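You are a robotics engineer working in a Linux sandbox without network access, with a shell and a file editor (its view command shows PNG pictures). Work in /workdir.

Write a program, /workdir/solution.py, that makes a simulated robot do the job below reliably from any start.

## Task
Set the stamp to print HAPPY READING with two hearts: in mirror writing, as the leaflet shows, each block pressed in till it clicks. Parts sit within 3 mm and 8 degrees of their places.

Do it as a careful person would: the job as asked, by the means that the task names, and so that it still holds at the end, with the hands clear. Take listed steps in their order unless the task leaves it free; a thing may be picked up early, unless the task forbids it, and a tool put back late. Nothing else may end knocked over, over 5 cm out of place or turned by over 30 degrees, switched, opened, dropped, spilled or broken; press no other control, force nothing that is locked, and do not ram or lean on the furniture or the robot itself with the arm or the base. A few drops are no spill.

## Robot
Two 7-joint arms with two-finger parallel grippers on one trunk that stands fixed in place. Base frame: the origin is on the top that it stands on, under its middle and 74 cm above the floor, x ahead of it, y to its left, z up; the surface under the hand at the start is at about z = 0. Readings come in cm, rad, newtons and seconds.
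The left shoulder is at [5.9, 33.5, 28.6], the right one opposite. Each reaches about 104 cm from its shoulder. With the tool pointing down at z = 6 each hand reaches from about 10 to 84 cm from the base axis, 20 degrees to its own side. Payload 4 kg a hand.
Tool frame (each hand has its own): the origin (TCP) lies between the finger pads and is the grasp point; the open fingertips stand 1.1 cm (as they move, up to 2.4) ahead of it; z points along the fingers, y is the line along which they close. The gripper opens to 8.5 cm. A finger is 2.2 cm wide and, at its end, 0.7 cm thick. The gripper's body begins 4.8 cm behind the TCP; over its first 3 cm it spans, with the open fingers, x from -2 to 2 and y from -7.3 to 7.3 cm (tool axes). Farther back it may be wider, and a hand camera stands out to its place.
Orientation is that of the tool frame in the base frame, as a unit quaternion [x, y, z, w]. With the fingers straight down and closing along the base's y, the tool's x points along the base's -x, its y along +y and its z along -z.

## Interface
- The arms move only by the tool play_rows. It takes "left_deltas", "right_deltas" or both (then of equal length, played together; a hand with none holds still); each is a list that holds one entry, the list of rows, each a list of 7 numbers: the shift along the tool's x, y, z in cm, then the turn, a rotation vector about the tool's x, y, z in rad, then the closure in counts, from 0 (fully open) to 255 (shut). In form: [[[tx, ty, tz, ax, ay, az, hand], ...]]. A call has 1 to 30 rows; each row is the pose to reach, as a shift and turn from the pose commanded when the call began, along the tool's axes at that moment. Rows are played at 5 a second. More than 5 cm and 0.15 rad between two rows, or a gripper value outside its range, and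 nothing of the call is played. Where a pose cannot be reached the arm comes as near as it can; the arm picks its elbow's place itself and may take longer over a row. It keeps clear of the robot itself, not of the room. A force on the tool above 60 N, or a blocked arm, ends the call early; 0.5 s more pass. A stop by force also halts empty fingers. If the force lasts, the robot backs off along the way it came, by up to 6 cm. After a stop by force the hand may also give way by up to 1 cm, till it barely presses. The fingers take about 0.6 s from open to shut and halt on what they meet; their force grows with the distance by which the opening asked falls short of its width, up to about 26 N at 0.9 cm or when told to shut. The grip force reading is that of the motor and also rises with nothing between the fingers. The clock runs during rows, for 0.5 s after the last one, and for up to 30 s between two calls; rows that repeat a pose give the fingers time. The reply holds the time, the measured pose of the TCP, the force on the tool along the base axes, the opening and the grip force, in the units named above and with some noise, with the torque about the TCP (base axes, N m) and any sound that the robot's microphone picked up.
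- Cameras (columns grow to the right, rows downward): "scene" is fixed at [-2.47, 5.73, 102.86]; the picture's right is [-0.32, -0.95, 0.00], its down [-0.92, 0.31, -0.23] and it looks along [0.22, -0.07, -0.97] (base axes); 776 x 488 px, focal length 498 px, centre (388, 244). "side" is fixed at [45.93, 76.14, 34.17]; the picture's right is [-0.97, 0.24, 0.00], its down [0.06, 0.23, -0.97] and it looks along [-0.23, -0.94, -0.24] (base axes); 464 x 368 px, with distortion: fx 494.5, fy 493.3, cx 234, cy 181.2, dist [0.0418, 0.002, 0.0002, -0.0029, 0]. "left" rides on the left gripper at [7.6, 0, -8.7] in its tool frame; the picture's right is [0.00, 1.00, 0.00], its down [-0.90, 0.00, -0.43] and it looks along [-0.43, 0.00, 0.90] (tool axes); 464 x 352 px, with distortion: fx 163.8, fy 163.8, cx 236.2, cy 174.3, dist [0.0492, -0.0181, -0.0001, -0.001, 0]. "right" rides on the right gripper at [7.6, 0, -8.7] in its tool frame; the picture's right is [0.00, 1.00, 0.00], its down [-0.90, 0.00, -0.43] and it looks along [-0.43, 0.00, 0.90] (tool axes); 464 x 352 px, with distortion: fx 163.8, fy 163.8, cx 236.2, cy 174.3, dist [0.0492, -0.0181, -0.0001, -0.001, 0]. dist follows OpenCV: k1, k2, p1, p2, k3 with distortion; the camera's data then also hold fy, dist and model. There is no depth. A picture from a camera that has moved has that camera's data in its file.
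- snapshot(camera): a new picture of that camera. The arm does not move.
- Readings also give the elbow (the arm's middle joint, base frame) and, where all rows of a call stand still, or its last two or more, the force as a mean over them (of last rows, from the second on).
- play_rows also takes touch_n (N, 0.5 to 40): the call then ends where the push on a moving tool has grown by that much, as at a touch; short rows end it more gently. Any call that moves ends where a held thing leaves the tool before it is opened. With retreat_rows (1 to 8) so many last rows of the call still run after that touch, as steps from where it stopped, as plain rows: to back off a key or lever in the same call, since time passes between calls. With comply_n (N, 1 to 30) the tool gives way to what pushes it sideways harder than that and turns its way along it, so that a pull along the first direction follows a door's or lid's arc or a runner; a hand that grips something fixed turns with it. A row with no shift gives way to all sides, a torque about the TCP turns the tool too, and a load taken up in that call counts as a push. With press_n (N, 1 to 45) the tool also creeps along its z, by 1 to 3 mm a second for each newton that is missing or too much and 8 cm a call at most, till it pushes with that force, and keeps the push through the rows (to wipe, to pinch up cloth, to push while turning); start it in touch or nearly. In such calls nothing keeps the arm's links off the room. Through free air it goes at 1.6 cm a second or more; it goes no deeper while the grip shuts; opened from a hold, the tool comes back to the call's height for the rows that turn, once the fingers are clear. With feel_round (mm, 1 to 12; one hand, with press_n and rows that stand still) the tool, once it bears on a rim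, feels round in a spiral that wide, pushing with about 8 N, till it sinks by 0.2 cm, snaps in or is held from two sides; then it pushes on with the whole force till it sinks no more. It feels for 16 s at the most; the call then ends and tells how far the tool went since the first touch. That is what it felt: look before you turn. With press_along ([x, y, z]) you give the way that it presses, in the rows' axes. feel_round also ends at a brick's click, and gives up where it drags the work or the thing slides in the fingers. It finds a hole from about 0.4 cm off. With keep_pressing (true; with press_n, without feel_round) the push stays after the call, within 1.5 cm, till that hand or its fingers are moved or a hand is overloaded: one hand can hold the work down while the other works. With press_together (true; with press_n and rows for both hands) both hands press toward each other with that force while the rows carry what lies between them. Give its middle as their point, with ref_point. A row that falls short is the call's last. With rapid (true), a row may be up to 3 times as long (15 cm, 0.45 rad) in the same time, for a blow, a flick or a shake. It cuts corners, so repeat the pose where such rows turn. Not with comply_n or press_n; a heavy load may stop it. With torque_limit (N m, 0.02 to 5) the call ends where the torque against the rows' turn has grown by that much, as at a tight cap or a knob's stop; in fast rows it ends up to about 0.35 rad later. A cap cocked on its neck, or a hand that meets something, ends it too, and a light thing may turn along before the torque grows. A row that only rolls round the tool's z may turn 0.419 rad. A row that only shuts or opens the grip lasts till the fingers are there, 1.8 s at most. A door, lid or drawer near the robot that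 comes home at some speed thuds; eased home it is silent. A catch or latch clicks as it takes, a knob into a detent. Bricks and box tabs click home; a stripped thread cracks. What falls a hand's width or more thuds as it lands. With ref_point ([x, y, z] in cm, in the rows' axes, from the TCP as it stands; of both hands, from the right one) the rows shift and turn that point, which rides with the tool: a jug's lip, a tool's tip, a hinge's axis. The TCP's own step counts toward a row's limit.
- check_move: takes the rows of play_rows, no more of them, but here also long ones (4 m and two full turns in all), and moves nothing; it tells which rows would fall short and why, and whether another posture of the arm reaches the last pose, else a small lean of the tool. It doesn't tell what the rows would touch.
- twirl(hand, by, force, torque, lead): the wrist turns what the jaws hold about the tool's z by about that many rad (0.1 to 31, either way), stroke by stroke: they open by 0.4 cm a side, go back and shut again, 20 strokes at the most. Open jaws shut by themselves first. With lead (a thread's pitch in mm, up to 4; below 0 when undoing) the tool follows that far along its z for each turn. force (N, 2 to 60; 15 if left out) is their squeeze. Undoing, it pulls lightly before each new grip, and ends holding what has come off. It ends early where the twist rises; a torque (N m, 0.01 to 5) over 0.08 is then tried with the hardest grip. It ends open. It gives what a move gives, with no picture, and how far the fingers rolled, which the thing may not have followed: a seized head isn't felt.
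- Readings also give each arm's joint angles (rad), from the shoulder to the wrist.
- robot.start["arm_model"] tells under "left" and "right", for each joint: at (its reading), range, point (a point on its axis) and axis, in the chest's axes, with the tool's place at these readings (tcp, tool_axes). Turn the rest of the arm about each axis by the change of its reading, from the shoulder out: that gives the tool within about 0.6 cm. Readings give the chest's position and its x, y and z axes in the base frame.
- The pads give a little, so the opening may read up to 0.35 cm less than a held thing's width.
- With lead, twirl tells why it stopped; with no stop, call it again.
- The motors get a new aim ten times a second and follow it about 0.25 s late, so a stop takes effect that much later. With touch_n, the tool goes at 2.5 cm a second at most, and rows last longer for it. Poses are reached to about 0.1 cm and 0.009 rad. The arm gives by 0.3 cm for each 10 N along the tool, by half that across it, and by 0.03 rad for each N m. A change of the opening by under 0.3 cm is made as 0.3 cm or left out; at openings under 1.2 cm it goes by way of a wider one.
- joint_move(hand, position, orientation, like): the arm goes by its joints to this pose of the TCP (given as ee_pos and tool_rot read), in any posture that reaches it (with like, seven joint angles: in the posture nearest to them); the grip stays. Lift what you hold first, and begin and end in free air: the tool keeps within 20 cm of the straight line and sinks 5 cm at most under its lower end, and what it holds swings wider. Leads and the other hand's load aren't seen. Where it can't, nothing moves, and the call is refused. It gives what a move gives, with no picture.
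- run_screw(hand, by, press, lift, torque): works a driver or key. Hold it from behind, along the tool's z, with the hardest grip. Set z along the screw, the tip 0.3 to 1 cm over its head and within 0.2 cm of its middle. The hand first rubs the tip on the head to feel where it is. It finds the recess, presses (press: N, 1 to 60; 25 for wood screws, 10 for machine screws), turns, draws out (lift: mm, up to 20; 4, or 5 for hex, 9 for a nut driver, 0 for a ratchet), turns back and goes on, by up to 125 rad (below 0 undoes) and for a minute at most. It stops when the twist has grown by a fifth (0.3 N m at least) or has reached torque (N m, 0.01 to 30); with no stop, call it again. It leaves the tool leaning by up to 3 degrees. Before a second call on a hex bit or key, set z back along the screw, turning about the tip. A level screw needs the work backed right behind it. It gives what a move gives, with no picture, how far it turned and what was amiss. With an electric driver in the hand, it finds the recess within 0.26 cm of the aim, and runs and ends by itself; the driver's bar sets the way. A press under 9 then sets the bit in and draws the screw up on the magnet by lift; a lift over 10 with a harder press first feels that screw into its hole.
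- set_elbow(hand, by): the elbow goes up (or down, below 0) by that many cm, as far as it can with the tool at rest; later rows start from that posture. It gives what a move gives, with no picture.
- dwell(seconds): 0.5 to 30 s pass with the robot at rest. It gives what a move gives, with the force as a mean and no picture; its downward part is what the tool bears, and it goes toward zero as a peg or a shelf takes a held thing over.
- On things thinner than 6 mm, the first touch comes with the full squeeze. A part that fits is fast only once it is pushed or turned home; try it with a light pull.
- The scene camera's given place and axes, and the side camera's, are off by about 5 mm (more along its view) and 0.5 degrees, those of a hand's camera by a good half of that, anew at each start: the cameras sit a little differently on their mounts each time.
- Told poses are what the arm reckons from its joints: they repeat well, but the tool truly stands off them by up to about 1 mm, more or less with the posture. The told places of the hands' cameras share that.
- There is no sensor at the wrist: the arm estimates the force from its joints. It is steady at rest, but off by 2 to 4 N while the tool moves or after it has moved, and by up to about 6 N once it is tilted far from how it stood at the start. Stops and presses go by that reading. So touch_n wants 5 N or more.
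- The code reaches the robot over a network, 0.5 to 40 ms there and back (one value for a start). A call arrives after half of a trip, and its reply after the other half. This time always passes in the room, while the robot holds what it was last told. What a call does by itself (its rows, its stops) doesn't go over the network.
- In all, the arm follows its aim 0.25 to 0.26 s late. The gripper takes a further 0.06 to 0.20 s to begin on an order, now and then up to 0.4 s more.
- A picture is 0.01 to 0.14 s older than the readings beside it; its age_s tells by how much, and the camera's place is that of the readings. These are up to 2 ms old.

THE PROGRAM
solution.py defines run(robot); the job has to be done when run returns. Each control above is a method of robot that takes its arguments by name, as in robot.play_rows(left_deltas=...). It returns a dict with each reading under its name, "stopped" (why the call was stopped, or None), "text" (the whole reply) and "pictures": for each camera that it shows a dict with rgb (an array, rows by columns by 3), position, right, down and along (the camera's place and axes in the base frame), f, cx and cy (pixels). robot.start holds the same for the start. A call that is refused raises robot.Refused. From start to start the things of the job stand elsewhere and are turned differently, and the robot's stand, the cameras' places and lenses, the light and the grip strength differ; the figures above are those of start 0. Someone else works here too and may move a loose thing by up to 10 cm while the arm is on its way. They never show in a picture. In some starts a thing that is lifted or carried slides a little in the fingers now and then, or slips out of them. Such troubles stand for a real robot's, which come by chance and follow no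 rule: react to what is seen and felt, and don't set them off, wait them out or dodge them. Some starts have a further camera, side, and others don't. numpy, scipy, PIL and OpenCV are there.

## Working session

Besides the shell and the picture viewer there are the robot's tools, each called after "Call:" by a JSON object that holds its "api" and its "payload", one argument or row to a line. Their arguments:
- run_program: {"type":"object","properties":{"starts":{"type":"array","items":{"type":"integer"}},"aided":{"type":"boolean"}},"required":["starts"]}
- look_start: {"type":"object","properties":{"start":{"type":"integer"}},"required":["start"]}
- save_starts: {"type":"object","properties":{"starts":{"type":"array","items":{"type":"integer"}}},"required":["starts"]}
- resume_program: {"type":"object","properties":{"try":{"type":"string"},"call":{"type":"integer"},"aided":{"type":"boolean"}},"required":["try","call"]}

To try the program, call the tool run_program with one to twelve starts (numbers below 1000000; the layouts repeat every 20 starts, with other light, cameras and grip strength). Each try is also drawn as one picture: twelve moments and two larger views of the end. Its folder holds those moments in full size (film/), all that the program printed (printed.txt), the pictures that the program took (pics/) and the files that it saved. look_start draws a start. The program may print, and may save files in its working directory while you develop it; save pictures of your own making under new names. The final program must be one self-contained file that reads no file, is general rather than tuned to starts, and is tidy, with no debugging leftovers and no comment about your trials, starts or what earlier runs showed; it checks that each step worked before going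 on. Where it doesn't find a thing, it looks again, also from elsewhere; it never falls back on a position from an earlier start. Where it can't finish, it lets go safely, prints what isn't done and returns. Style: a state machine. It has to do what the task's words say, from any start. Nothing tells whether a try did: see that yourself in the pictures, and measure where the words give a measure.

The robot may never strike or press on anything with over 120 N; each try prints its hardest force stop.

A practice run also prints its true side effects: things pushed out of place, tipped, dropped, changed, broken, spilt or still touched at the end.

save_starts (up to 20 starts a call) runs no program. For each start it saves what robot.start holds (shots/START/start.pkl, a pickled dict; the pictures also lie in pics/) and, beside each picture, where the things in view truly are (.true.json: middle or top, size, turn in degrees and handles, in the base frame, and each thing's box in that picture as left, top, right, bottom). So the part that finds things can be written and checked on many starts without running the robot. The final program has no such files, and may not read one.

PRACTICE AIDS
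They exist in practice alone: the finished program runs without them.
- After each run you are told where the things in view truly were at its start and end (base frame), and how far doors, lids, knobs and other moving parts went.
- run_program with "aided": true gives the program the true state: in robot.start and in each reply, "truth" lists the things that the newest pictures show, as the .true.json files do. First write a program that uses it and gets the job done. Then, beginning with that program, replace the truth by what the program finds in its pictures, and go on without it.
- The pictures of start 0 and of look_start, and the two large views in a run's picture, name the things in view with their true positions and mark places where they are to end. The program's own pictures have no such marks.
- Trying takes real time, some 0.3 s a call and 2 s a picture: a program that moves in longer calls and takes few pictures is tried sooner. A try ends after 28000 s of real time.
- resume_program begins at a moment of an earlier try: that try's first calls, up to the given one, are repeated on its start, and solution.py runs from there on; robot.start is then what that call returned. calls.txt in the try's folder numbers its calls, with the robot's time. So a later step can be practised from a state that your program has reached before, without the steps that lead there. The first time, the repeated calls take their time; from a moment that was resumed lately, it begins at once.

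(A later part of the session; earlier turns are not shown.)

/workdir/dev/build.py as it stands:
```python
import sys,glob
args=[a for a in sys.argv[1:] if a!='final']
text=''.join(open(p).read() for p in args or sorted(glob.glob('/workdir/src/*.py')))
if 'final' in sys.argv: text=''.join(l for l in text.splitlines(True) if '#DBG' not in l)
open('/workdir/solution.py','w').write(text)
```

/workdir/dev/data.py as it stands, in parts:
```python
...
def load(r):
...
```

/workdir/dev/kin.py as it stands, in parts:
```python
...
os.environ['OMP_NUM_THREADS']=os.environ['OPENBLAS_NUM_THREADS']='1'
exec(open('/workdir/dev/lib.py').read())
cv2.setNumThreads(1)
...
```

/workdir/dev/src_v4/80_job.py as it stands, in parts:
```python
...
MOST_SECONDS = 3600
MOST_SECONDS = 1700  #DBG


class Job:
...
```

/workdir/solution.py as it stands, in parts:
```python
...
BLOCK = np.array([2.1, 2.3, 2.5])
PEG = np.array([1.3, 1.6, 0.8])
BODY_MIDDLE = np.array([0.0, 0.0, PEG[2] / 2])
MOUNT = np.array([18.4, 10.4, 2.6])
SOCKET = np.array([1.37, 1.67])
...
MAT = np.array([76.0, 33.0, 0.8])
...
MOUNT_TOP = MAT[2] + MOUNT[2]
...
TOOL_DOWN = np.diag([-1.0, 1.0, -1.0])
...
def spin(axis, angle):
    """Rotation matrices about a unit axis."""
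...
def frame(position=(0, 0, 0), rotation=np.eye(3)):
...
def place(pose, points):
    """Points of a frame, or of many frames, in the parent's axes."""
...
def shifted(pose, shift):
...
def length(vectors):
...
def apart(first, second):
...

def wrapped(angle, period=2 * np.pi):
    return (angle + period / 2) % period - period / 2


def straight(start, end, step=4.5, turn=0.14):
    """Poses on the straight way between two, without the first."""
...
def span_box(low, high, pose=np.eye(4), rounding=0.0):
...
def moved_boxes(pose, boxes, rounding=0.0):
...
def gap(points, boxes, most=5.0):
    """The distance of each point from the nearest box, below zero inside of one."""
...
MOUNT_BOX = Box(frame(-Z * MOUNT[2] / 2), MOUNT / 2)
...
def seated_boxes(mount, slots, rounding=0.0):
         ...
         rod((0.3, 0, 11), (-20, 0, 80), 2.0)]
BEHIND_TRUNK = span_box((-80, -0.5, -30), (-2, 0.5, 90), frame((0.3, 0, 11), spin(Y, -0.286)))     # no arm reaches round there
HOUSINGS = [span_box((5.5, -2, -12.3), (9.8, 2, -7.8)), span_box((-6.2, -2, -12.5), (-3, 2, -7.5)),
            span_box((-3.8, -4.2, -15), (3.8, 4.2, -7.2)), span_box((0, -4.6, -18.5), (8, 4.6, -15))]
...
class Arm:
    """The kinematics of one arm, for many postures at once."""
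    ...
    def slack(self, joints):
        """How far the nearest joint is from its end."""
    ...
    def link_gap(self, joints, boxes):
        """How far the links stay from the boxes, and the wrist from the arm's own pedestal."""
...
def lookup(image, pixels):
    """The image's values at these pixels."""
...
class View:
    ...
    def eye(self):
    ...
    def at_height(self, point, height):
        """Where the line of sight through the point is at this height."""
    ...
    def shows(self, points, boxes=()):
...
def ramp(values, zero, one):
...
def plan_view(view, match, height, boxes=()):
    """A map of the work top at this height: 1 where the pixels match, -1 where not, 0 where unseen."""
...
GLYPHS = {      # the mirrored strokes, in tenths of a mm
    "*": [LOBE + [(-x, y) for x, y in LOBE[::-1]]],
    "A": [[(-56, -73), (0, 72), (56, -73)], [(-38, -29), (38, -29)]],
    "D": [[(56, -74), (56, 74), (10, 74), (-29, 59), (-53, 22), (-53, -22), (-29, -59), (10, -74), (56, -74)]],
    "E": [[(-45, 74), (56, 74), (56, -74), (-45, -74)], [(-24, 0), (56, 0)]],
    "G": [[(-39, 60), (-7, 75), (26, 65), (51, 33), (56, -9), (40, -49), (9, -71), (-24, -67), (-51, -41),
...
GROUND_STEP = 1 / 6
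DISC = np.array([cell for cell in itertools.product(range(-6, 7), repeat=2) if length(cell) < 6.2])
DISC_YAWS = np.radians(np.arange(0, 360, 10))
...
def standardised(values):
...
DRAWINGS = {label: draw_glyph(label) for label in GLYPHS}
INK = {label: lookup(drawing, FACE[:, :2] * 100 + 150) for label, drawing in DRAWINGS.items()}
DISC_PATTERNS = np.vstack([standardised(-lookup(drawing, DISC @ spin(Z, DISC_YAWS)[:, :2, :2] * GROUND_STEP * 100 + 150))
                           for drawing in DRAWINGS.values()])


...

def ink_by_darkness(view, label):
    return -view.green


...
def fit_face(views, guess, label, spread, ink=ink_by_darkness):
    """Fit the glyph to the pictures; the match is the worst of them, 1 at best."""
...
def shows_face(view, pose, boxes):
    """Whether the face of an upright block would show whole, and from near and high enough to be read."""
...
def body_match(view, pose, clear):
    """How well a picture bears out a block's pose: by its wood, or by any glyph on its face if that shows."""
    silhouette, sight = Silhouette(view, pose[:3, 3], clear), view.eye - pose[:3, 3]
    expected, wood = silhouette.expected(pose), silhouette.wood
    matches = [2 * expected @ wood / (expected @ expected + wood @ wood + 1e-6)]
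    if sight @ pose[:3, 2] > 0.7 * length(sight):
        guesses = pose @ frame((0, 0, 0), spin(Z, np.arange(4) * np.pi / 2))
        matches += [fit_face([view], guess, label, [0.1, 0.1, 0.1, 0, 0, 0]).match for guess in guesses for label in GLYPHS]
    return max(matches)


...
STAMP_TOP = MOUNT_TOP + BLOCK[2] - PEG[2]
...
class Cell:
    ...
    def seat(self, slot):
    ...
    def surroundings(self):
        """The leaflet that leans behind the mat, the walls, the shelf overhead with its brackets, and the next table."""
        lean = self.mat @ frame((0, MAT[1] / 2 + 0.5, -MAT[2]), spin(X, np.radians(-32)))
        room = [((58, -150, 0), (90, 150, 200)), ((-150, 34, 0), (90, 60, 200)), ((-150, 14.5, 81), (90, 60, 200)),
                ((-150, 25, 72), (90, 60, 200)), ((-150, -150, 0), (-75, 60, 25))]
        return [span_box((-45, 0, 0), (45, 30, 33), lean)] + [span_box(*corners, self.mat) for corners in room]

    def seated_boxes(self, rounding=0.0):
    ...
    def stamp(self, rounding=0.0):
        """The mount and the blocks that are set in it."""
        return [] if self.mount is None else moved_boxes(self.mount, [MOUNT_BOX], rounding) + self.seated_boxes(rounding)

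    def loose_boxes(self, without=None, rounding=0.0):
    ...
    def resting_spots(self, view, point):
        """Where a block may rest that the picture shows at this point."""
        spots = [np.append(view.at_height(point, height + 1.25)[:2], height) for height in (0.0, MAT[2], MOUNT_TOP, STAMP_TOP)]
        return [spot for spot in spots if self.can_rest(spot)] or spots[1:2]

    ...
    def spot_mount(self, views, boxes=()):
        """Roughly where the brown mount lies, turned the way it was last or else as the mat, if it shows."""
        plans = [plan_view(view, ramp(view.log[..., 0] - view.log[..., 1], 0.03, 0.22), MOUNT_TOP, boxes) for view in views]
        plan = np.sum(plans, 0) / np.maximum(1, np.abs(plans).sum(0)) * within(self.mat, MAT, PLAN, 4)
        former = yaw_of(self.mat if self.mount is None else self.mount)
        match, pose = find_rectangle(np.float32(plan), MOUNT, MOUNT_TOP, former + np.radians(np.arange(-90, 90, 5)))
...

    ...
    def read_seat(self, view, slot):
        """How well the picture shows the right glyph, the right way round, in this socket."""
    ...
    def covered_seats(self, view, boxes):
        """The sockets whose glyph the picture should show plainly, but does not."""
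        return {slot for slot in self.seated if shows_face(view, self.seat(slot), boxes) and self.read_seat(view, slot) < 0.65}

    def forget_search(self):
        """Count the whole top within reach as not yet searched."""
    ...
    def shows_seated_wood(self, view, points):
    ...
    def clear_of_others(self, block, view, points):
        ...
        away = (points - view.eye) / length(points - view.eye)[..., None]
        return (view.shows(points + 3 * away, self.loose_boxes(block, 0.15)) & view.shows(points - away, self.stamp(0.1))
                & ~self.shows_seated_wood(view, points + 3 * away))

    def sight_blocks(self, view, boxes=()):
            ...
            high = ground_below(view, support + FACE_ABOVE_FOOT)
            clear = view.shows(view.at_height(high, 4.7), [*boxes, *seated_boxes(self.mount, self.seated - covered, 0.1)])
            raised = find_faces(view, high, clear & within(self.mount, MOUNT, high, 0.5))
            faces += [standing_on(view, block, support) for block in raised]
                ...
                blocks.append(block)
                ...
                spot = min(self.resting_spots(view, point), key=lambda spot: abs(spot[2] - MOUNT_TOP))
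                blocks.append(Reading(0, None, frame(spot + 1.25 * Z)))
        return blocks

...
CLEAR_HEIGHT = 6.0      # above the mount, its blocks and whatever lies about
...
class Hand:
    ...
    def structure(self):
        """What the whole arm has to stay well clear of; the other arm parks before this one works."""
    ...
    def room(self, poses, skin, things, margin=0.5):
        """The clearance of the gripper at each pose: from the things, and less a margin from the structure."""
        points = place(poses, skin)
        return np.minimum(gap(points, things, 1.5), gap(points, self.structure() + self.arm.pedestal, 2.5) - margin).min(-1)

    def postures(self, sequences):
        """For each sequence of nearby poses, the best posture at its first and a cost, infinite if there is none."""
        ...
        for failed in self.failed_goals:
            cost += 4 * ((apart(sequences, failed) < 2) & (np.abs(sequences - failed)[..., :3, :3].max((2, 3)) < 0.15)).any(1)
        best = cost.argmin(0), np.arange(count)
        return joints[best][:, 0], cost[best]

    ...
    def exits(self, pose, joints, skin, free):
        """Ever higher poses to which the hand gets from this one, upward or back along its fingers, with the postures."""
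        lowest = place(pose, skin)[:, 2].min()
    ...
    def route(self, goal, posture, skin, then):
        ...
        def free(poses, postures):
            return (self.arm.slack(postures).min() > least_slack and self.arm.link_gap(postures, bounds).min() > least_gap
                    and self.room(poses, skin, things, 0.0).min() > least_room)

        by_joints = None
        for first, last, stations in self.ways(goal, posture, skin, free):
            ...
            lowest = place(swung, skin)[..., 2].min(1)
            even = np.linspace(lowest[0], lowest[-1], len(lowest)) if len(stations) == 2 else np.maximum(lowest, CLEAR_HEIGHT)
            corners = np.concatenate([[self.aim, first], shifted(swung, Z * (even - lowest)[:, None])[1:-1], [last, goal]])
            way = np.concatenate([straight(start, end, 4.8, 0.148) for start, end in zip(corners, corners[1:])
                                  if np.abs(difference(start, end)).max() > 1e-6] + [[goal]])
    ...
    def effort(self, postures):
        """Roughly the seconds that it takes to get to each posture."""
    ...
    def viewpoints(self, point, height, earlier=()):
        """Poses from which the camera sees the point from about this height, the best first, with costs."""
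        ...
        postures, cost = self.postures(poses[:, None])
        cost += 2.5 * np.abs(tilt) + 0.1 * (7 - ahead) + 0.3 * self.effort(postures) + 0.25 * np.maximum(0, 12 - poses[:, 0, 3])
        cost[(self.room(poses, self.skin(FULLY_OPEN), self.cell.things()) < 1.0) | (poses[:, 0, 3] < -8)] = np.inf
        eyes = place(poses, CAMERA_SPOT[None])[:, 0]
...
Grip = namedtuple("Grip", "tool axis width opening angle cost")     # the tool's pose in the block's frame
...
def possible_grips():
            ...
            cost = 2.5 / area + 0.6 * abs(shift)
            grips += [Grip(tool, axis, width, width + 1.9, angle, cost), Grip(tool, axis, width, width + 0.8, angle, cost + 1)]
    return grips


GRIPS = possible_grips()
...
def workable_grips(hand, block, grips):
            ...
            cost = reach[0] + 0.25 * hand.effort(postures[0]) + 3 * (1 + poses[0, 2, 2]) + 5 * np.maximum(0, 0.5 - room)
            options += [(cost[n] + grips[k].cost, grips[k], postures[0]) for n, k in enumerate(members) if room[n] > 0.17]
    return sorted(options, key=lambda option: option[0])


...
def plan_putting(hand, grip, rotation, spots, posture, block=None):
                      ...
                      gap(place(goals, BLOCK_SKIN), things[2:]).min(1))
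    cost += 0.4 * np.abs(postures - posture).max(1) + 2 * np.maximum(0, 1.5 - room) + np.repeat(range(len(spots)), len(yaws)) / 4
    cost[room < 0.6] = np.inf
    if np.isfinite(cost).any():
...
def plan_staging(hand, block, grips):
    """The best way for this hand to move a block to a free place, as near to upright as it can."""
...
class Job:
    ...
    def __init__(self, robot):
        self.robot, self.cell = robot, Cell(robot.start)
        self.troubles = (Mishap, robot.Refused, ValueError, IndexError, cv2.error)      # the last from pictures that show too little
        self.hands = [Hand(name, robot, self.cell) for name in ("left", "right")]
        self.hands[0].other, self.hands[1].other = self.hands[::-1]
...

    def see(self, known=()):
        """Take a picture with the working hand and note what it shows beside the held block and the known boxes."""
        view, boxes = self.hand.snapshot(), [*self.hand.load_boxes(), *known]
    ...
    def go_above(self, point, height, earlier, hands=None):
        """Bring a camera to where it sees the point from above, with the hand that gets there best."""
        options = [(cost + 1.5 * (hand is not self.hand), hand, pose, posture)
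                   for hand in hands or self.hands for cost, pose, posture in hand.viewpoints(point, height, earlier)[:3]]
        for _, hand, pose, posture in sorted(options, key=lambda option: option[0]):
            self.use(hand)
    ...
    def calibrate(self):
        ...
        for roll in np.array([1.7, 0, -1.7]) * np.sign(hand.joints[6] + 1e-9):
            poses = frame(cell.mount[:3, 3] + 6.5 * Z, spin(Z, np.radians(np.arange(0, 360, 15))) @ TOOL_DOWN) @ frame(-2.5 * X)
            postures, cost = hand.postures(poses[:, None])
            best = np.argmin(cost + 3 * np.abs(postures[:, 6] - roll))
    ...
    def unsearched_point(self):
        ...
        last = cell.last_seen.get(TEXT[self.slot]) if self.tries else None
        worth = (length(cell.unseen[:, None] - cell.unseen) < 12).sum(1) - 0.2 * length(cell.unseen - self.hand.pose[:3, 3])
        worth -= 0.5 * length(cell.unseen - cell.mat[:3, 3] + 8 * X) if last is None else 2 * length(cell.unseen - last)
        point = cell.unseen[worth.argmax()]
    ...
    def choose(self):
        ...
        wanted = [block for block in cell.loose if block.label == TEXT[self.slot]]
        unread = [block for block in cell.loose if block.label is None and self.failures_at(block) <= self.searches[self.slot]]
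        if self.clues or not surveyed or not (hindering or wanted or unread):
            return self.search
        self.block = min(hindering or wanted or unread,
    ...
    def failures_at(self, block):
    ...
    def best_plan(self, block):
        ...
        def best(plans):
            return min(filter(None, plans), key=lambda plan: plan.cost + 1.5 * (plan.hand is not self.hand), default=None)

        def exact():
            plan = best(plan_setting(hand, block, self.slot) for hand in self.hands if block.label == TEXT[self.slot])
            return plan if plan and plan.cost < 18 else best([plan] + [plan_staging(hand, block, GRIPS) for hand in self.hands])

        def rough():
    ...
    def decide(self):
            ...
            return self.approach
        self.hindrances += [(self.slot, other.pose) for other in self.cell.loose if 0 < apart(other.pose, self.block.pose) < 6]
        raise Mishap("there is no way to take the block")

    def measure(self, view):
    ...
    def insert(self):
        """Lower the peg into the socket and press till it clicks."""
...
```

```bash
cd /workdir && python3 - <<'E'
import sys; sys.path.insert(0,'/workdir/dev'); from sub import sub
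sub('10','BODY_MIDDLE = np.array([0.0, 0.0, PEG[2] / 2])\n','')
sub('20','''def wrapped(angle, period=2 * np.pi):
    return (angle + period / 2) % period - period / 2


''','')
sub('30','''BEHIND_TRUNK = span_box((-80, -0.5, -30), (-2, 0.5, 90), frame((0.3, 0, 11), spin(Y, -0.286)))     # no arm reaches round there
''','''BEHIND_TRUNK = span_box((-80, -0.5, -30), (-2, 0.5, 90), frame((0.3, 0, 11), spin(Y, -0.286)))     # kept free of arms
''')
sub('42','''DISC_PATTERNS = np.vstack([standardised(-lookup(drawing, DISC @ spin(Z, DISC_YAWS)[:, :2, :2] * GROUND_STEP * 100 + 150))
                           for drawing in DRAWINGS.values()])
''','''TURNED_DISCS = DISC @ spin(Z, DISC_YAWS)[:, :2, :2] * GROUND_STEP
DISC_PATTERNS = np.vstack([standardised(-lookup(drawing, TURNED_DISCS * 100 + 150)) for drawing in DRAWINGS.values()])
''')
sub('42','''def ink_by_darkness(view, label):
    return -view.green
''','''def ink_by_darkness(view, _label):
    """Red and blue ink alike are dark in green."""
    return -view.green
''')
sub('44','''        matches += [fit_face([view], guess, label, [0.1, 0.1, 0.1, 0, 0, 0]).match for guess in guesses for label in GLYPHS]
''','''        matches += [fit_face([view], guess, label, [0.1, 0.1, 0.1, 0, 0, 0]).match
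                    for guess in guesses for label in GLYPHS]
''')
sub('50','''"""The leaflet that leans behind the mat, the walls, the shelf overhead with its brackets, and the next table."""''',
 '''"""The leaflet that leans behind the mat, the walls, the shelf with its brackets, and the next table."""''')
sub('50','''        return [] if self.mount is None else moved_boxes(self.mount, [MOUNT_BOX], rounding) + self.seated_boxes(rounding)
''','''        if self.mount is None:
            return []
        return moved_boxes(self.mount, [MOUNT_BOX], rounding) + self.seated_boxes(rounding)
''')
sub('50','''        spots = [np.append(view.at_height(point, height + 1.25)[:2], height) for height in (0.0, MAT[2], MOUNT_TOP, STAMP_TOP)]
''','''        spots = [np.append(view.at_height(point, height + BLOCK[2] / 2)[:2], height)
                 for height in (0.0, MAT[2], MOUNT_TOP, STAMP_TOP)]
''')
sub('50','''        plans = [plan_view(view, ramp(view.log[..., 0] - view.log[..., 1], 0.03, 0.22), MOUNT_TOP, boxes) for view in views]
''','''        plans = [plan_view(view, ramp(view.log[..., 0] - view.log[..., 1], 0.03, 0.22), MOUNT_TOP, boxes)
                 for view in views]
''')
sub('50','''        return {slot for slot in self.seated if shows_face(view, self.seat(slot), boxes) and self.read_seat(view, slot) < 0.65}
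''','''        return {slot for slot in self.seated
                if shows_face(view, self.seat(slot), boxes) and self.read_seat(view, slot) < 0.65}
''')
sub('50','''        return (view.shows(points + 3 * away, self.loose_boxes(block, 0.15)) & view.shows(points - away, self.stamp(0.1))
                & ~self.shows_seated_wood(view, points + 3 * away))
''','''        before, behind = points - away, points + 3 * away
        return (view.shows(before, self.stamp(0.1)) & view.shows(behind, self.loose_boxes(block, 0.15))
                & ~self.shows_seated_wood(view, behind))
''')
sub('50','''            clear = view.shows(view.at_height(high, 4.7), [*boxes, *seated_boxes(self.mount, self.seated - covered, 0.1)])
''','''            uncovered = seated_boxes(self.mount, self.seated - covered, 0.1)
            clear = view.shows(view.at_height(high, 4.7), [*boxes, *uncovered])
''')
sub('50','frame(spot + 1.25 * Z)','frame(spot + BLOCK[2] / 2 * Z)')
sub('60','''        points = place(poses, skin)
        return np.minimum(gap(points, things, 1.5), gap(points, self.structure() + self.arm.pedestal, 2.5) - margin).min(-1)
''','''        points, structure = place(poses, skin), self.structure() + self.arm.pedestal
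        return np.minimum(gap(points, things, 1.5), gap(points, structure, 2.5) - margin).min(-1)
''')
sub('60','''            cost += 4 * ((apart(sequences, failed) < 2) & (np.abs(sequences - failed)[..., :3, :3].max((2, 3)) < 0.15)).any(1)
''','''            turned_alike = np.abs(sequences - failed)[..., :3, :3].max((2, 3)) < 0.15
            cost += 4 * (turned_alike & (apart(sequences, failed) < 2)).any(1)
''')
sub('60','''"""Ever higher poses to which the hand gets from this one, upward or back along its fingers, with the postures."""''',
 '''"""Ever higher poses, with postures, to which the hand gets from this one upward or back along its fingers."""''')
sub('60','''            return (self.arm.slack(postures).min() > least_slack and self.arm.link_gap(postures, bounds).min() > least_gap
                    and self.room(poses, skin, things, 0.0).min() > least_room)
''','''            return (self.arm.slack(postures).min() > least_slack
                    and self.arm.link_gap(postures, bounds).min() > least_gap
                    and self.room(poses, skin, things, 0.0).min() > least_room)
''')
sub('60','''            even = np.linspace(lowest[0], lowest[-1], len(lowest)) if len(stations) == 2 else np.maximum(lowest, CLEAR_HEIGHT)
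            corners = np.concatenate([[self.aim, first], shifted(swung, Z * (even - lowest)[:, None])[1:-1], [last, goal]])
''','''            direct = len(stations) == 2
            even = np.linspace(lowest[0], lowest[-1], len(lowest)) if direct else np.maximum(lowest, CLEAR_HEIGHT)
            levelled = shifted(swung, Z * (even - lowest)[:, None])
            corners = np.concatenate([[self.aim, first], levelled[1:-1], [last, goal]])
''')
sub('60','''        cost += 2.5 * np.abs(tilt) + 0.1 * (7 - ahead) + 0.3 * self.effort(postures) + 0.25 * np.maximum(0, 12 - poses[:, 0, 3])
''','''        cost += (2.5 * np.abs(tilt) + 0.1 * (7 - ahead) + 0.3 * self.effort(postures)
                 + 0.25 * np.maximum(0, 12 - poses[:, 0, 3]))
''')
sub('70','''            grips += [Grip(tool, axis, width, width + 1.9, angle, cost), Grip(tool, axis, width, width + 0.8, angle, cost + 1)]
''','''            grips += [Grip(tool, axis, width, width + 1.9, angle, cost),
                      Grip(tool, axis, width, width + 0.8, angle, cost + 1)]
''')
sub('70','''            options += [(cost[n] + grips[k].cost, grips[k], postures[0]) for n, k in enumerate(members) if room[n] > 0.17]
''','''            options += [(cost[n] + grips[k].cost, grips[k], postures[0])
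                        for n, k in enumerate(members) if room[n] > 0.17]
''')
sub('70','''    cost += 0.4 * np.abs(postures - posture).max(1) + 2 * np.maximum(0, 1.5 - room) + np.repeat(range(len(spots)), len(yaws)) / 4
''','''    rank = np.repeat(range(len(spots)), len(yaws))
    cost += 0.4 * np.abs(postures - posture).max(1) + 2 * np.maximum(0, 1.5 - room) + rank / 4
''')
sub('80','''        self.troubles = (Mishap, robot.Refused, ValueError, IndexError, cv2.error)      # the last from pictures that show too little
''','''        self.troubles = (Mishap, robot.Refused, *FIT_ERRORS)
''')
sub('80','''MOST_SECONDS = 1700  #DBG
''','''MOST_SECONDS = 1700  #DBG
FIT_ERRORS = (ValueError, IndexError, cv2.error)     # raised where a picture shows too little to fit anything to
''')
sub('80','''        options = [(cost + 1.5 * (hand is not self.hand), hand, pose, posture)
                   for hand in hands or self.hands for cost, pose, posture in hand.viewpoints(point, height, earlier)[:3]]
''','''        options = [(cost + self.cost_of_using(hand), hand, pose, posture) for hand in hands or self.hands
                   for cost, pose, posture in hand.viewpoints(point, height, earlier)[:3]]
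''')
sub('80','''    def see(self, known=()):
''','''    def cost_of_using(self, hand):
        return 0.0 if hand is self.hand else 1.5

    def see(self, known=()):
''')
sub('80','''            return min(filter(None, plans), key=lambda plan: plan.cost + 1.5 * (plan.hand is not self.hand), default=None)
''','''            return min(filter(None, plans), key=lambda plan: plan.cost + self.cost_of_using(plan.hand), default=None)
''')
sub('80','''            return plan if plan and plan.cost < 18 else best([plan] + [plan_staging(hand, block, GRIPS) for hand in self.hands])
''','''            if plan and plan.cost < 18:
                return plan
            return best([plan] + [plan_staging(hand, block, GRIPS) for hand in self.hands])
''')
sub('80','''            poses = frame(cell.mount[:3, 3] + 6.5 * Z, spin(Z, np.radians(np.arange(0, 360, 15))) @ TOOL_DOWN) @ frame(-2.5 * X)
''','''            rotations = spin(Z, np.radians(np.arange(0, 360, 15))) @ TOOL_DOWN
            poses = frame(cell.mount[:3, 3] + 6.5 * Z, rotations) @ frame(-2.5 * X)
''')
sub('80','''        worth = (length(cell.unseen[:, None] - cell.unseen) < 12).sum(1) - 0.2 * length(cell.unseen - self.hand.pose[:3, 3])
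''','''        neighbours = (length(cell.unseen[:, None] - cell.unseen) < 12).sum(1)
        worth = neighbours - 0.2 * length(cell.unseen - self.hand.pose[:3, 3])
''')
sub('80','''        unread = [block for block in cell.loose if block.label is None and self.failures_at(block) <= self.searches[self.slot]]
''','''        unread = [block for block in cell.loose
                  if block.label is None and self.failures_at(block) <= self.searches[self.slot]]
''')
sub('80','''        self.hindrances += [(self.slot, other.pose) for other in self.cell.loose if 0 < apart(other.pose, self.block.pose) < 6]
''','''        self.hindrances += [(self.slot, other.pose) for other in self.cell.loose
                            if 0 < apart(other.pose, self.block.pose) < 6]
''')
E
python3 dev/build.py final; awk 'length>120{print FNR": "length": "$0}' solution.py; grep -n "wrapped\|BODY_MIDDLE" -r dev/*.py | head; python3 -c "
import solution as s, pickle, numpy as np
st=pickle.load(open('shots/0/start.pkl','rb'))
for h in ('left','right'):
    a=s.Arm(st['arm_model'][h],np.array(st['chest position'])); q=s.PARKING+0.2*np.sign(a.axes[0,2]*a.shoulder[1])*np.eye(7)[0]
    print(a.pose(q).round(2))
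"; rm -rf __pycache__
```

```text
dev/drops.py:21:                key=next((k for k in C if k[0]==run and length(np.subtract(k[1],c))<0.35 and abs(wrapped(k[2]-yaw,360))<5),(run,c,yaw,tilt,p))
[[ 3.200e-01  2.000e-01  9.300e-01  4.088e+01]
 [ 6.000e-02 -9.800e-01  1.900e-01  3.995e+01]
 [ 9.500e-01 -0.000e+00 -3.200e-01  7.247e+01]
 [ 0.000e+00  0.000e+00  0.000e+00  1.000e+00]]
[[ 3.200e-01 -2.000e-01  9.300e-01  4.089e+01]
 [-6.000e-02 -9.800e-01 -1.900e-01 -3.992e+01]
 [ 9.500e-01  0.000e+00 -3.200e-01  7.247e+01]
 [ 0.000e+00  0.000e+00  0.000e+00  1.000e+00]]
```

```bash
cd /workdir && ls runs/022_start35/pics | head -5; ls runs/022_start35/pics | wc -l; head -c 600 runs/022_start35/printed.txt; echo; grep -c snap runs/022_start35/calls.txt; tail -3 runs/022_start35/calls.txt | cut -c1-300; grep -rl "truly" runs/022_start35 | head
cat > dev/check.py <<'E'
"""Reads 'N: mx my myaw; x y z yaw; ...' lines (the true end state, blocks in the listed order) and measures it."""
import sys,re,numpy as np
TEXT="*HAPPY*READING"; S=np.array([[(3-k)*2.25,y] for y in (2.5,-2.5) for k in range(7)])
for line in sys.stdin:
    if not line.strip(): continue
    name,rest=line.split(':',1); parts=[[float(v) for v in re.findall(r'-?\d+\.?\d*',p)] for p in rest.split(';')]
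    m,blocks=parts[0],parts[1:]; best=None
    for flip in (0,180):
        a=np.radians(m[2]+flip); R=np.array([[np.cos(a),-np.sin(a)],[np.sin(a),np.cos(a)]]); got=['.']*14; off=[]; turn=[]
        for lab,b in zip(TEXT,blocks):
            d=np.linalg.norm(S-(np.array(b[:2])-m[:2])@R,axis=1); k=d.argmin(); got[k]=lab; off.append(d[k])
            per=180 if lab in 'HIN' else 360; turn.append(abs((b[3]-m[2]-flip+per/2)%per-per/2))
        r=(''.join(got)==TEXT,flip,''.join(got),max(off),max(turn)); best=r if best is None or r[0] else best
    z=[b[2] for b in blocks]; ok=best[0] and len(blocks)==14 and best[3]<=0.3 and best[4]<=8 and max(z)<3.95 and min(z)>3.85
    print(name,'OK ' if ok else 'BAD',best[2],'flip',best[1],'worst %.1f mm, %.0f deg'%(10*best[3],best[4]),'z',min(z),max(z))
E
python3 dev/check.py <<'E'
35: 28.2 -0.4 -114; 27.8 -7.6 3.9 -114; 28.7 -5.5 3.9 -114; 25.0 -1.5 3.9 -114; 30.5 -1.4 3.9 -114; 31.4 0.7 3.9 -114; 32.3 2.7 3.9 -114; 33.2 4.8 3.9 -114; 23.2 -5.6 3.9 -114; 24.1 -3.5 3.9 -113; 29.6 -3.5 3.9 -114; 25.9 0.6 3.9 -114; 26.8 2.7 3.9 -114; 27.7 4.7 3.9 66; 28.6 6.8 3.9 -113
E
df -h /workdir /tmp | cat; python3 dev/build.py final; md5sum solution.py; cp solution.py dev/final_a.py
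```

```text
000_left.json
000_left.png
000_right.json
000_right.png
000_scene.json
278
carry: chaos
align: the block has slid in the fingers
carry: the left hand did not arrive: stopped in row 15 (left hand): the held thing left the tool; the commanded pose is now the measured one
approach: the block does not lie as it did
carry: chaos
The stamp is set.

135
568 819.9 s play_rows
569 819.9 s snapshot
570 825.2 s play_rows
35 OK  *HAPPY*READING flip 0 worst 0.6 mm, 1 deg z 3.9 3.9
Filesystem      Size  Used Avail Use% Mounted on
/dev/vda        252G  4.0G   78G   5% /
/dev/vda        252G  4.0G   78G   5% /
05d347a52c19de0f1b3c83be6dc1fc5c  solution.py
```

Call:
{"api": "run_program", "payload": {
  "starts": [40,41,42,43,44,45]
}}

```text
start 40: the program ran to its end; ended at 634 s after 474 calls; force stops 0; side effects: none; picture: runs/023_start40/film.png
truly, at the start (base frame, cm): stamp mount middle [29.5, -5.5, 2.1], turned -90.0 degrees; stamp block middle [43.3, -13.9, 2.1], turned 131.0 degrees; stamp block middle [39.0, -9.7, 2.1], turned 79.0 degrees; stamp block middle [18.6, 26.2, 2.1], turned -44.0 degrees; stamp block middle [37.9, 15.7, 2.1], turned 1.0 degrees; stamp block middle [18.3, -18.9, 2.1], turned 101.0 degrees; stamp block middle [30.7, 13.2, 2.1], turned -12.0 degrees; stamp block middle [28.3, 23.9, 2.1], turned -72.0 degrees; stamp block middle [7.9, -13.5, 1.3], turned -81.0 degrees; stamp block middle [14.3, 3.2, 1.3], turned 40.0 degrees; stamp block middle [8.1, 3.3, 1.3], turned 166.0 degrees; stamp block middle [38.8, 3.1, 2.1], turned 39.0 degrees; stamp block middle [37.9, -23.6, 2.1], turned 77.0 degrees; stamp block middle [15.6, -39.4, 1.1], turned 1.0 degrees; stamp block middle [19.3, -10.0, 2.1],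 turned -29.0 degrees; greeting stamp leaflet middle [61.5, -4.1, 13.3], turned -91.0 degrees
truly, at the end (base frame, cm): stamp mount middle [29.6, -5.6, 2.1], turned -90.0 degrees; stamp block middle [32.1, -12.3, 3.9], turned -90.0 degrees; stamp block middle [32.1, -10.1, 3.9], turned 90.0 degrees; stamp block middle [27.1, -7.8, 3.9], turned -90.0 degrees; stamp block middle [32.1, -3.3, 3.9], turned -90.0 degrees; stamp block middle [32.1, -5.6, 3.9], turned -90.0 degrees; stamp block middle [32.1, -1.1, 3.9], turned -90.0 degrees; stamp block middle [32.1, 1.2, 3.9], turned -90.0 degrees; stamp block middle [27.1, -12.3, 3.9], turned -90.0 degrees; stamp block middle [27.1, -10.1, 3.9], turned -90.0 degrees; stamp block middle [32.1, -7.8, 3.9], turned -90.0 degrees; stamp block middle [27.1, -5.6, 3.9], turned -89.0 degrees; stamp block middle [27.1, -3.3, 3.9], turned 90.0 degrees; stamp block middle [27.1, -1.1, 3.9], turned -90.0 degrees; stamp block middle [27.1, 1.2, 3.9], turned -90.0 degrees; colour wheel leaflet middle [63.4, -42.0, 101.3], turned -90.0 degrees
The stamp is set.

start 41: the program ran to its end; ended at 607 s after 466 calls; force stops 0; side effects: none; picture: runs/023_start41/film.png
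truly, at the start (base frame, cm): stamp mount middle [29.5, -15.5, 2.1], turned -90.0 degrees; stamp block middle [39.1, -28.6, 2.1], turned -78.0 degrees; stamp block middle [39.2, -17.0, 2.1], turned -140.0 degrees; stamp block middle [24.1, 4.6, 2.1], turned -118.0 degrees; stamp block middle [40.2, -12.3, 2.1], turned -55.0 degrees; stamp block middle [21.2, -22.8, 2.1], turned 29.0 degrees; stamp block middle [41.5, -1.5, 2.1], turned -116.0 degrees; stamp block middle [8.9, -2.5, 1.3], turned 20.0 degrees; stamp block middle [14.6, 7.6, 1.1], turned 4.0 degrees; stamp block middle [9.2, -16.4, 1.3], turned -28.0 degrees; stamp block middle [20.7, -15.2, 2.1], turned -157.0 degrees; stamp block middle [33.9, 6.6, 2.1], turned -149.0 degrees; stamp block middle [43.9, -30.5, 2.1], turned -85.0 degrees; stamp block middle [25.7, -28.1, 2.1], turned 32.0 degrees; stamp block middle [13.4, -47.5, 1.3], turned 138.0 degrees; greeting stamp leaflet middle [62.9, -14.8, 13.3], turned -90.0 degrees
truly, at the end (base frame, cm): stamp mount middle [29.4, -15.4, 2.1], turned -91.0 degrees; stamp block middle [31.8, -22.2, 3.9], turned -91.0 degrees; stamp block middle [31.9, -19.9, 3.9], turned -91.0 degrees; stamp block middle [26.9, -17.6, 3.9], turned -91.0 degrees; stamp block middle [31.9, -13.2, 3.9], turned -91.0 degrees; stamp block middle [31.9, -15.4, 3.9], turned -90.0 degrees; stamp block middle [32.0, -10.9, 3.9], turned -90.0 degrees; stamp block middle [32.0, -8.7, 3.9], turned -91.0 degrees; stamp block middle [26.8, -22.1, 3.9], turned -90.0 degrees; stamp block middle [26.9, -19.8, 3.9], turned -91.0 degrees; stamp block middle [31.9, -17.7, 3.9], turned -91.0 degrees; stamp block middle [26.9, -15.3, 3.9], turned -91.0 degrees; stamp block middle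 [26.9, -13.1, 3.9], turned -91.0 degrees; stamp block middle [27.0, -10.8, 3.9], turned -91.0 degrees; stamp block middle [27.0, -8.6, 3.9], turned -91.0 degrees
The stamp is set.

start 42: the program ran to its end; ended at 723 s after 527 calls; force stops 0; side effects: none; picture: runs/023_start42/film.png
truly, at the start (base frame, cm): stamp mount middle [34.4, -9.5, 2.1], turned -169.0 degrees; stamp block middle [36.7, -21.7, 2.1], turned -93.0 degrees; stamp block middle [40.8, 7.5, 2.1], turned -49.0 degrees; stamp block middle [12.7, 20.6, 1.3], turned -83.0 degrees; stamp block middle [33.6, 15.0, 2.1], turned -99.0 degrees; stamp block middle [22.8, -28.9, 2.1], turned -160.0 degrees; stamp block middle [40.1, 15.8, 2.1], turned 33.0 degrees; stamp block middle [24.9, 29.0, 2.1], turned 63.0 degrees; stamp block middle [9.8, 7.5, 1.3], turned 75.0 degrees; stamp block middle [10.3, -8.8, 1.3], turned -143.0 degrees; stamp block middle [20.1, 24.1, 2.1], turned -176.0 degrees; stamp block middle [27.7, 8.7, 2.1], turned -19.0 degrees; stamp block middle [35.5, -26.2, 2.1], turned 46.0 degrees; stamp block middle [8.1, -24.2, 1.3], turned 0.0 degrees; stamp block middle [12.9, -9.8, 1.3], turned 161.0 degrees; greeting stamp leaflet middle [61.0, -5.5, 13.3], turned -90.0 degrees
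truly, at the end (base frame, cm): stamp mount middle [34.5, -9.4, 2.1], turned -169.0 degrees; stamp block middle [28.3, -13.2, 3.9], turned -169.0 degrees; stamp block middle [30.5, -12.8, 3.9], turned 11.0 degrees; stamp block middle [31.8, -7.4, 3.9], turned -169.0 degrees; stamp block middle [34.9, -11.9, 3.9], turned -169.0 degrees; stamp block middle [37.2, -11.5, 3.9], turned -168.0 degrees; stamp block middle [39.4, -11.0, 3.9], turned -169.0 degrees; stamp block middle [41.6, -10.6, 3.9], turned -169.0 degrees; stamp block middle [27.3, -8.3, 3.9], turned -169.0 degrees; stamp block middle [29.6, -7.9, 3.9], turned -169.0 degrees; stamp block middle [32.7, -12.3, 3.9], turned -169.0 degrees; stamp block middle [34.0, -7.0, 3.9], turned -168.0 degrees; stamp block middle [36.2, -6.5, 3.9], turned -169.0 degrees; stamp block middle [38.4, -6.1, 3.9], turned -169.0 degrees; stamp block middle [40.6, -5.7, 3.9], turned -169.0 degrees; colour wheel leaflet middle [63.4, -42.0, 101.3], turned -90.0 degrees
approach: the block does not lie as it did
approach: the block does not lie as it did
approach: the block does not lie as it did
approach: the block does not lie as it did
search: no hand can look there
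approach: the block does not lie as it did
The stamp is set.

start 43: the program ran to its end; ended at 754 s after 529 calls; force stops 0; side effects: none; picture: runs/023_start43/film.png
truly, at the start (base frame, cm): stamp mount middle [29.5, 4.5, 2.1], turned -90.0 degrees; stamp block middle [42.1, -16.2, 2.1], turned -51.0 degrees; stamp block middle [43.8, 9.0, 2.1], turned -147.0 degrees; stamp block middle [20.2, 17.3, 2.1], turned -154.0 degrees; stamp block middle [39.4, 26.0, 2.1], turned 132.0 degrees; stamp block middle [24.0, -25.1, 2.1], turned 0.0 degrees; stamp block middle [35.6, -9.6, 2.1], turned -118.0 degrees; stamp block middle [15.9, 11.8, 1.1], turned -174.0 degrees; stamp block middle [28.5, 33.4, 2.1], turned 74.0 degrees; stamp block middle [25.5, -16.8, 2.1], turned 115.0 degrees; stamp block middle [17.8, 40.0, 2.1], turned 60.0 degrees; stamp block middle [43.5, 21.6, 2.1], turned -102.0 degrees; stamp block middle [38.5, 3.5, 2.1], turned -83.0 degrees; stamp block middle [13.5, -20.7, 1.3], turned 174.0 degrees; stamp block middle [14.6, -1.4, 1.3], turned 33.0 degrees; greeting stamp leaflet middle [62.8, 0.6, 13.3], turned -90.0 degrees
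truly, at the end (base frame, cm): stamp mount middle [29.7, 4.5, 2.1], turned -91.0 degrees; stamp block middle [32.1, -2.3, 3.9], turned -91.0 degrees; stamp block middle [32.1, 0.0, 3.9], turned -92.0 degrees; stamp block middle [32.2, 2.2, 3.9], turned -92.0 degrees; stamp block middle [32.2, 4.5, 3.9], turned -91.0 degrees; stamp block middle [32.3, 6.7, 3.9], turned -92.0 degrees; stamp block middle [32.3, 9.0, 3.9], turned -92.0 degrees; stamp block middle [32.4, 11.2, 3.9], turned -92.0 degrees; stamp block middle [27.1, -2.2, 3.9], turned -91.0 degrees; stamp block middle [27.1, 0.1, 3.9], turned -91.0 degrees; stamp block middle [27.2, 2.3, 3.9], turned -91.0 degrees; stamp block middle [27.2, 4.6, 3.9], turned -91.0 degrees; stamp block middle [27.3, 6.8, 3.9], turned -91.0 degrees; stamp block middle [27.3, 9.1, 3.9], turned -91.0 degrees; stamp block middle [27.4, 11.3, 3.9], turned -91.0 degrees
approach: the block does not lie as it did
carry: the right hand did not arrive: stopped in row 21 (right hand): the held thing left the tool; the commanded pose is now the measured one
The stamp is set.

start 44: the program ran to its end; ended at 671 s after 465 calls; force stops 0; side effects: none; picture: runs/023_start44/film.png
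truly, at the start (base frame, cm): stamp mount middle [34.3, -19.3, 2.1], turned 158.0 degrees; stamp block middle [25.2, -3.9, 2.1], turned 94.0 degrees; stamp block middle [23.5, -35.2, 2.1], turned -90.0 degrees; stamp block middle [22.9, 15.5, 2.1], turned 146.0 degrees; stamp block middle [38.5, -3.8, 2.1], turned 171.0 degrees; stamp block middle [14.8, -38.4, 2.1], turned -96.0 degrees; stamp block middle [30.4, -3.0, 2.1], turned 124.0 degrees; stamp block middle [9.4, 16.0, 1.2], turned -78.0 degrees; stamp block middle [19.2, -15.3, 2.1], turned -34.0 degrees; stamp block middle [19.1, -6.3, 2.1], turned -135.0 degrees; stamp block middle [6.2, 7.9, 1.3], turned 134.0 degrees; stamp block middle [35.2, -30.6, 2.1], turned 51.0 degrees; stamp block middle [28.2, -32.5, 2.1], turned 95.0 degrees; stamp block middle [5.2, -23.7, 1.3], turned -56.0 degrees; stamp block middle [18.9, -26.2, 2.1], turned -2.0 degrees; greeting stamp leaflet middle [57.4, -11.7, 13.3], turned -90.0 degrees
truly, at the end (base frame, cm): stamp mount middle [34.7, -19.6, 2.1], turned 158.0 degrees; stamp block middle [41.8, -19.8, 3.9], turned -22.0 degrees; stamp block middle [39.8, -18.9, 3.9], turned -22.0 degrees; stamp block middle [37.7, -18.1, 3.9], turned -22.0 degrees; stamp block middle [35.6, -17.2, 3.9], turned -22.0 degrees; stamp block middle [33.5, -16.4, 3.9], turned -22.0 degrees; stamp block middle [31.4, -15.6, 3.9], turned -22.0 degrees; stamp block middle [29.3, -14.7, 3.9], turned -23.0 degrees; stamp block middle [40.0, -24.4, 3.9], turned -22.0 degrees; stamp block middle [37.9, -23.6, 3.9], turned -22.0 degrees; stamp block middle [35.8, -22.7, 3.9], turned -22.0 degrees; stamp block middle [33.7, -21.9, 3.9], turned -23.0 degrees; stamp block middle [31.6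, -21.0, 3.9], turned 158.0 degrees; stamp block middle [29.5, -20.2, 3.9], turned -22.0 degrees; stamp block middle [27.5, -19.4, 3.9], turned -22.0 degrees
The stamp is set.

start 45: the program ran to its end; ended at 622 s after 444 calls; force stops 0; side effects: none; picture: runs/023_start45/film.png
truly, at the start (base frame, cm): stamp mount middle [24.5, -0.5, 2.1], turned -90.0 degrees; stamp block middle [31.0, -22.8, 2.1], turned 17.0 degrees; stamp block middle [33.5, -4.4, 2.1], turned 154.0 degrees; stamp block middle [21.9, 14.0, 2.1], turned -30.0 degrees; stamp block middle [28.6, -16.6, 2.1], turned 124.0 degrees; stamp block middle [23.8, -34.3, 2.1], turned -58.0 degrees; stamp block middle [34.3, 17.4, 2.1], turned -20.0 degrees; stamp block middle [9.8, 11.0, 1.2], turned -80.0 degrees; stamp block middle [21.8, 34.0, 2.1], turned -169.0 degrees; stamp block middle [19.9, -18.4, 2.1], turned -54.0 degrees; stamp block middle [2.2, 17.7, 1.3], turned 119.0 degrees; stamp block middle [36.9, -10.5, 2.1], turned -55.0 degrees; stamp block middle [36.5, -20.3, 2.1], turned 35.0 degrees; stamp block middle [23.1, -29.8, 2.1], turned -146.0 degrees; stamp block middle [15.4, 4.2, 2.1], turned -103.0 degrees; greeting stamp leaflet middle [56.1, 11.6, 13.3], turned -90.0 degrees
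truly, at the end (base frame, cm): stamp mount middle [24.5, -0.4, 2.1], turned -90.0 degrees; stamp block middle [27.0, -7.1, 3.9], turned -90.0 degrees; stamp block middle [27.0, -4.9, 3.9], turned 90.0 degrees; stamp block middle [27.0, -2.6, 3.9], turned -90.0 degrees; stamp block middle [27.0, -0.4, 3.9], turned -90.0 degrees; stamp block middle [27.0, 1.9, 3.9], turned -89.0 degrees; stamp block middle [27.0, 4.1, 3.9], turned -89.0 degrees; stamp block middle [27.0, 6.4, 3.9], turned -90.0 degrees; stamp block middle [22.0, -7.1, 3.9], turned -90.0 degrees; stamp block middle [22.0, -4.9, 3.9], turned -90.0 degrees; stamp block middle [22.0, -2.6, 3.9], turned -90.0 degrees; stamp block middle [22.0, -0.4, 3.9], turned -90.0 degrees; stamp block middle [22.0, 1.9, 3.9], turned 90.0 degrees; stamp block middle [22.0, 4.1, 3.9], turned 90.0 degrees; stamp block middle [22.0, 6.4, 3.9], turned -89.0 degrees; colour wheel leaflet middle [58.4, -37.0, 101.3], turned -90.0 degrees
align: the block has slid in the fingers
put_down: the right hand did not arrive: stopped in row 6 (right hand): the held thing left the tool; the commanded pose is now the measured one
align: the block has slid in the fingers
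The stamp is set.
```

```bash
cd /workdir && cat > dev/res_023.txt <<'E'
40: 29.6 -5.6 -90; 32.1 -12.3 3.9 -90; 32.1 -10.1 3.9 90; 27.1 -7.8 3.9 -90; 32.1 -3.3 3.9 -90; 32.1 -5.6 3.9 -90; 32.1 -1.1 3.9 -90; 32.1 1.2 3.9 -90; 27.1 -12.3 3.9 -90; 27.1 -10.1 3.9 -90; 32.1 -7.8 3.9 -90; 27.1 -5.6 3.9 -89; 27.1 -3.3 3.9 90; 27.1 -1.1 3.9 -90; 27.1 1.2 3.9 -90
41: 29.4 -15.4 -91; 31.8 -22.2 3.9 -91; 31.9 -19.9 3.9 -91; 26.9 -17.6 3.9 -91; 31.9 -13.2 3.9 -91; 31.9 -15.4 3.9 -90; 32.0 -10.9 3.9 -90; 32.0 -8.7 3.9 -91; 26.8 -22.1 3.9 -90; 26.9 -19.8 3.9 -91; 31.9 -17.7 3.9 -91; 26.9 -15.3 3.9 -91; 26.9 -13.1 3.9 -91; 27.0 -10.8 3.9 -91; 27.0 -8.6 3.9 -91
42: 34.5 -9.4 -169; 28.3 -13.2 3.9 -169; 30.5 -12.8 3.9 11; 31.8 -7.4 3.9 -169; 34.9 -11.9 3.9 -169; 37.2 -11.5 3.9 -168; 39.4 -11.0 3.9 -169; 41.6 -10.6 3.9 -169; 27.3 -8.3 3.9 -169; 29.6 -7.9 3.9 -169; 32.7 -12.3 3.9 -169; 34.0 -7.0 3.9 -168; 36.2 -6.5 3.9 -169; 38.4 -6.1 3.9 -169; 40.6 -5.7 3.9 -169
43: 29.7 4.5 -91; 32.1 -2.3 3.9 -91; 32.1 0.0 3.9 -92; 32.2 2.2 3.9 -92; 32.2 4.5 3.9 -91; 32.3 6.7 3.9 -92; 32.3 9.0 3.9 -92; 32.4 11.2 3.9 -92; 27.1 -2.2 3.9 -91; 27.1 0.1 3.9 -91; 27.2 2.3 3.9 -91; 27.2 4.6 3.9 -91; 27.3 6.8 3.9 -91; 27.3 9.1 3.9 -91; 27.4 11.3 3.9 -91
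44: 34.7 -19.6 158; 41.8 -19.8 3.9 -22; 39.8 -18.9 3.9 -22; 37.7 -18.1 3.9 -22; 35.6 -17.2 3.9 -22; 33.5 -16.4 3.9 -22; 31.4 -15.6 3.9 -22; 29.3 -14.7 3.9 -23; 40.0 -24.4 3.9 -22; 37.9 -23.6 3.9 -22; 35.8 -22.7 3.9 -22; 33.7 -21.9 3.9 -23; 31.6 -21.0 3.9 158; 29.5 -20.2 3.9 -22; 27.5 -19.4 3.9 -22
45: 24.5 -0.4 -90; 27.0 -7.1 3.9 -90; 27.0 -4.9 3.9 90; 27.0 -2.6 3.9 -90; 27.0 -0.4 3.9 -90; 27.0 1.9 3.9 -89; 27.0 4.1 3.9 -89; 27.0 6.4 3.9 -90; 22.0 -7.1 3.9 -90; 22.0 -4.9 3.9 -90; 22.0 -2.6 3.9 -90; 22.0 -0.4 3.9 -90; 22.0 1.9 3.9 90; 22.0 4.1 3.9 90; 22.0 6.4 3.9 -89
E
python3 dev/check.py < dev/res_023.txt; ls start0 start0/pics; ls dev | head -100; python3 - <<'E'
import pickle,numpy as np
L=pickle.load(open('/workdir/dev/layouts.pkl','rb'))
for n in range(20): print(n, L[n]['mount'].get('yaw'), L[n]['mount'].get('centre'))
E
```

```text
40 OK  *HAPPY*READING flip 0 worst 0.5 mm, 1 deg z 3.9 3.9
41 OK  *HAPPY*READING flip 0 worst 1.0 mm, 1 deg z 3.9 3.9
42 OK  *HAPPY*READING flip 0 worst 1.2 mm, 1 deg z 3.9 3.9
43 OK  *HAPPY*READING flip 0 worst 0.8 mm, 1 deg z 3.9 3.9
44 OK  *HAPPY*READING flip 180 worst 1.1 mm, 1 deg z 3.9 3.9
45 OK  *HAPPY*READING flip 0 worst 0.5 mm, 1 deg z 3.9 3.9
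start0:
pics

start0/pics:
000_left.json
000_left.png
000_right.json
000_right.png
000_scene.json
000_scene.png
000_side.json
000_side.png
__pycache__
a.png
b.png
build.py
cam.py
check.py
collect.py
corr.pkl
data.py
drops.py
final_a.py
glyphs.pkl
kin.py
layouts.pkl
lib.py
mont.py
res_023.txt
sc0.png
sc1.png
sc2.png
sc3.png
src_v1
src_v2
src_v3
src_v4
sub.py
t_body.py
t_grip.py
t_lost.py
t_sight.py
xlib.py
0 -90.0 [29.5, -5.5, 2.1]
1 -90.0 [29.5, -15.5, 2.1]
2 -169.0 [34.4, -9.5, 2.1]
3 -90.0 [29.5, 4.5, 2.1]
4 158.0 [34.3, -19.3, 2.1]
5 -90.0 [24.5, -0.5, 2.1]
6 -90.0 [28.0, -14.7, 2.1]
7 -54.0 [31.3, -16.2, 2.1]
8 150.0 [37.9, 1.5, 2.1]
9 -90.0 [29.5, 4.5, 2.1]
10 -75.0 [36.0, -5.0, 2.1]
11 -90.0 [29.5, -5.5, 2.1]
12 -90.0 [29.5, -5.5, 2.1]
13 -90.0 [24.5, -10.5, 2.1]
14 1.0 [36.4, -11.8, 2.1]
15 -113.0 [28.1, -0.5, 2.1]
16 -90.0 [24.5, -5.5, 2.1]
17 -89.0 [38.2, -16.4, 2.1]
18 -88.0 [31.7, -18.0, 2.1]
19 -90.0 [29.5, 4.5, 2.1]
```

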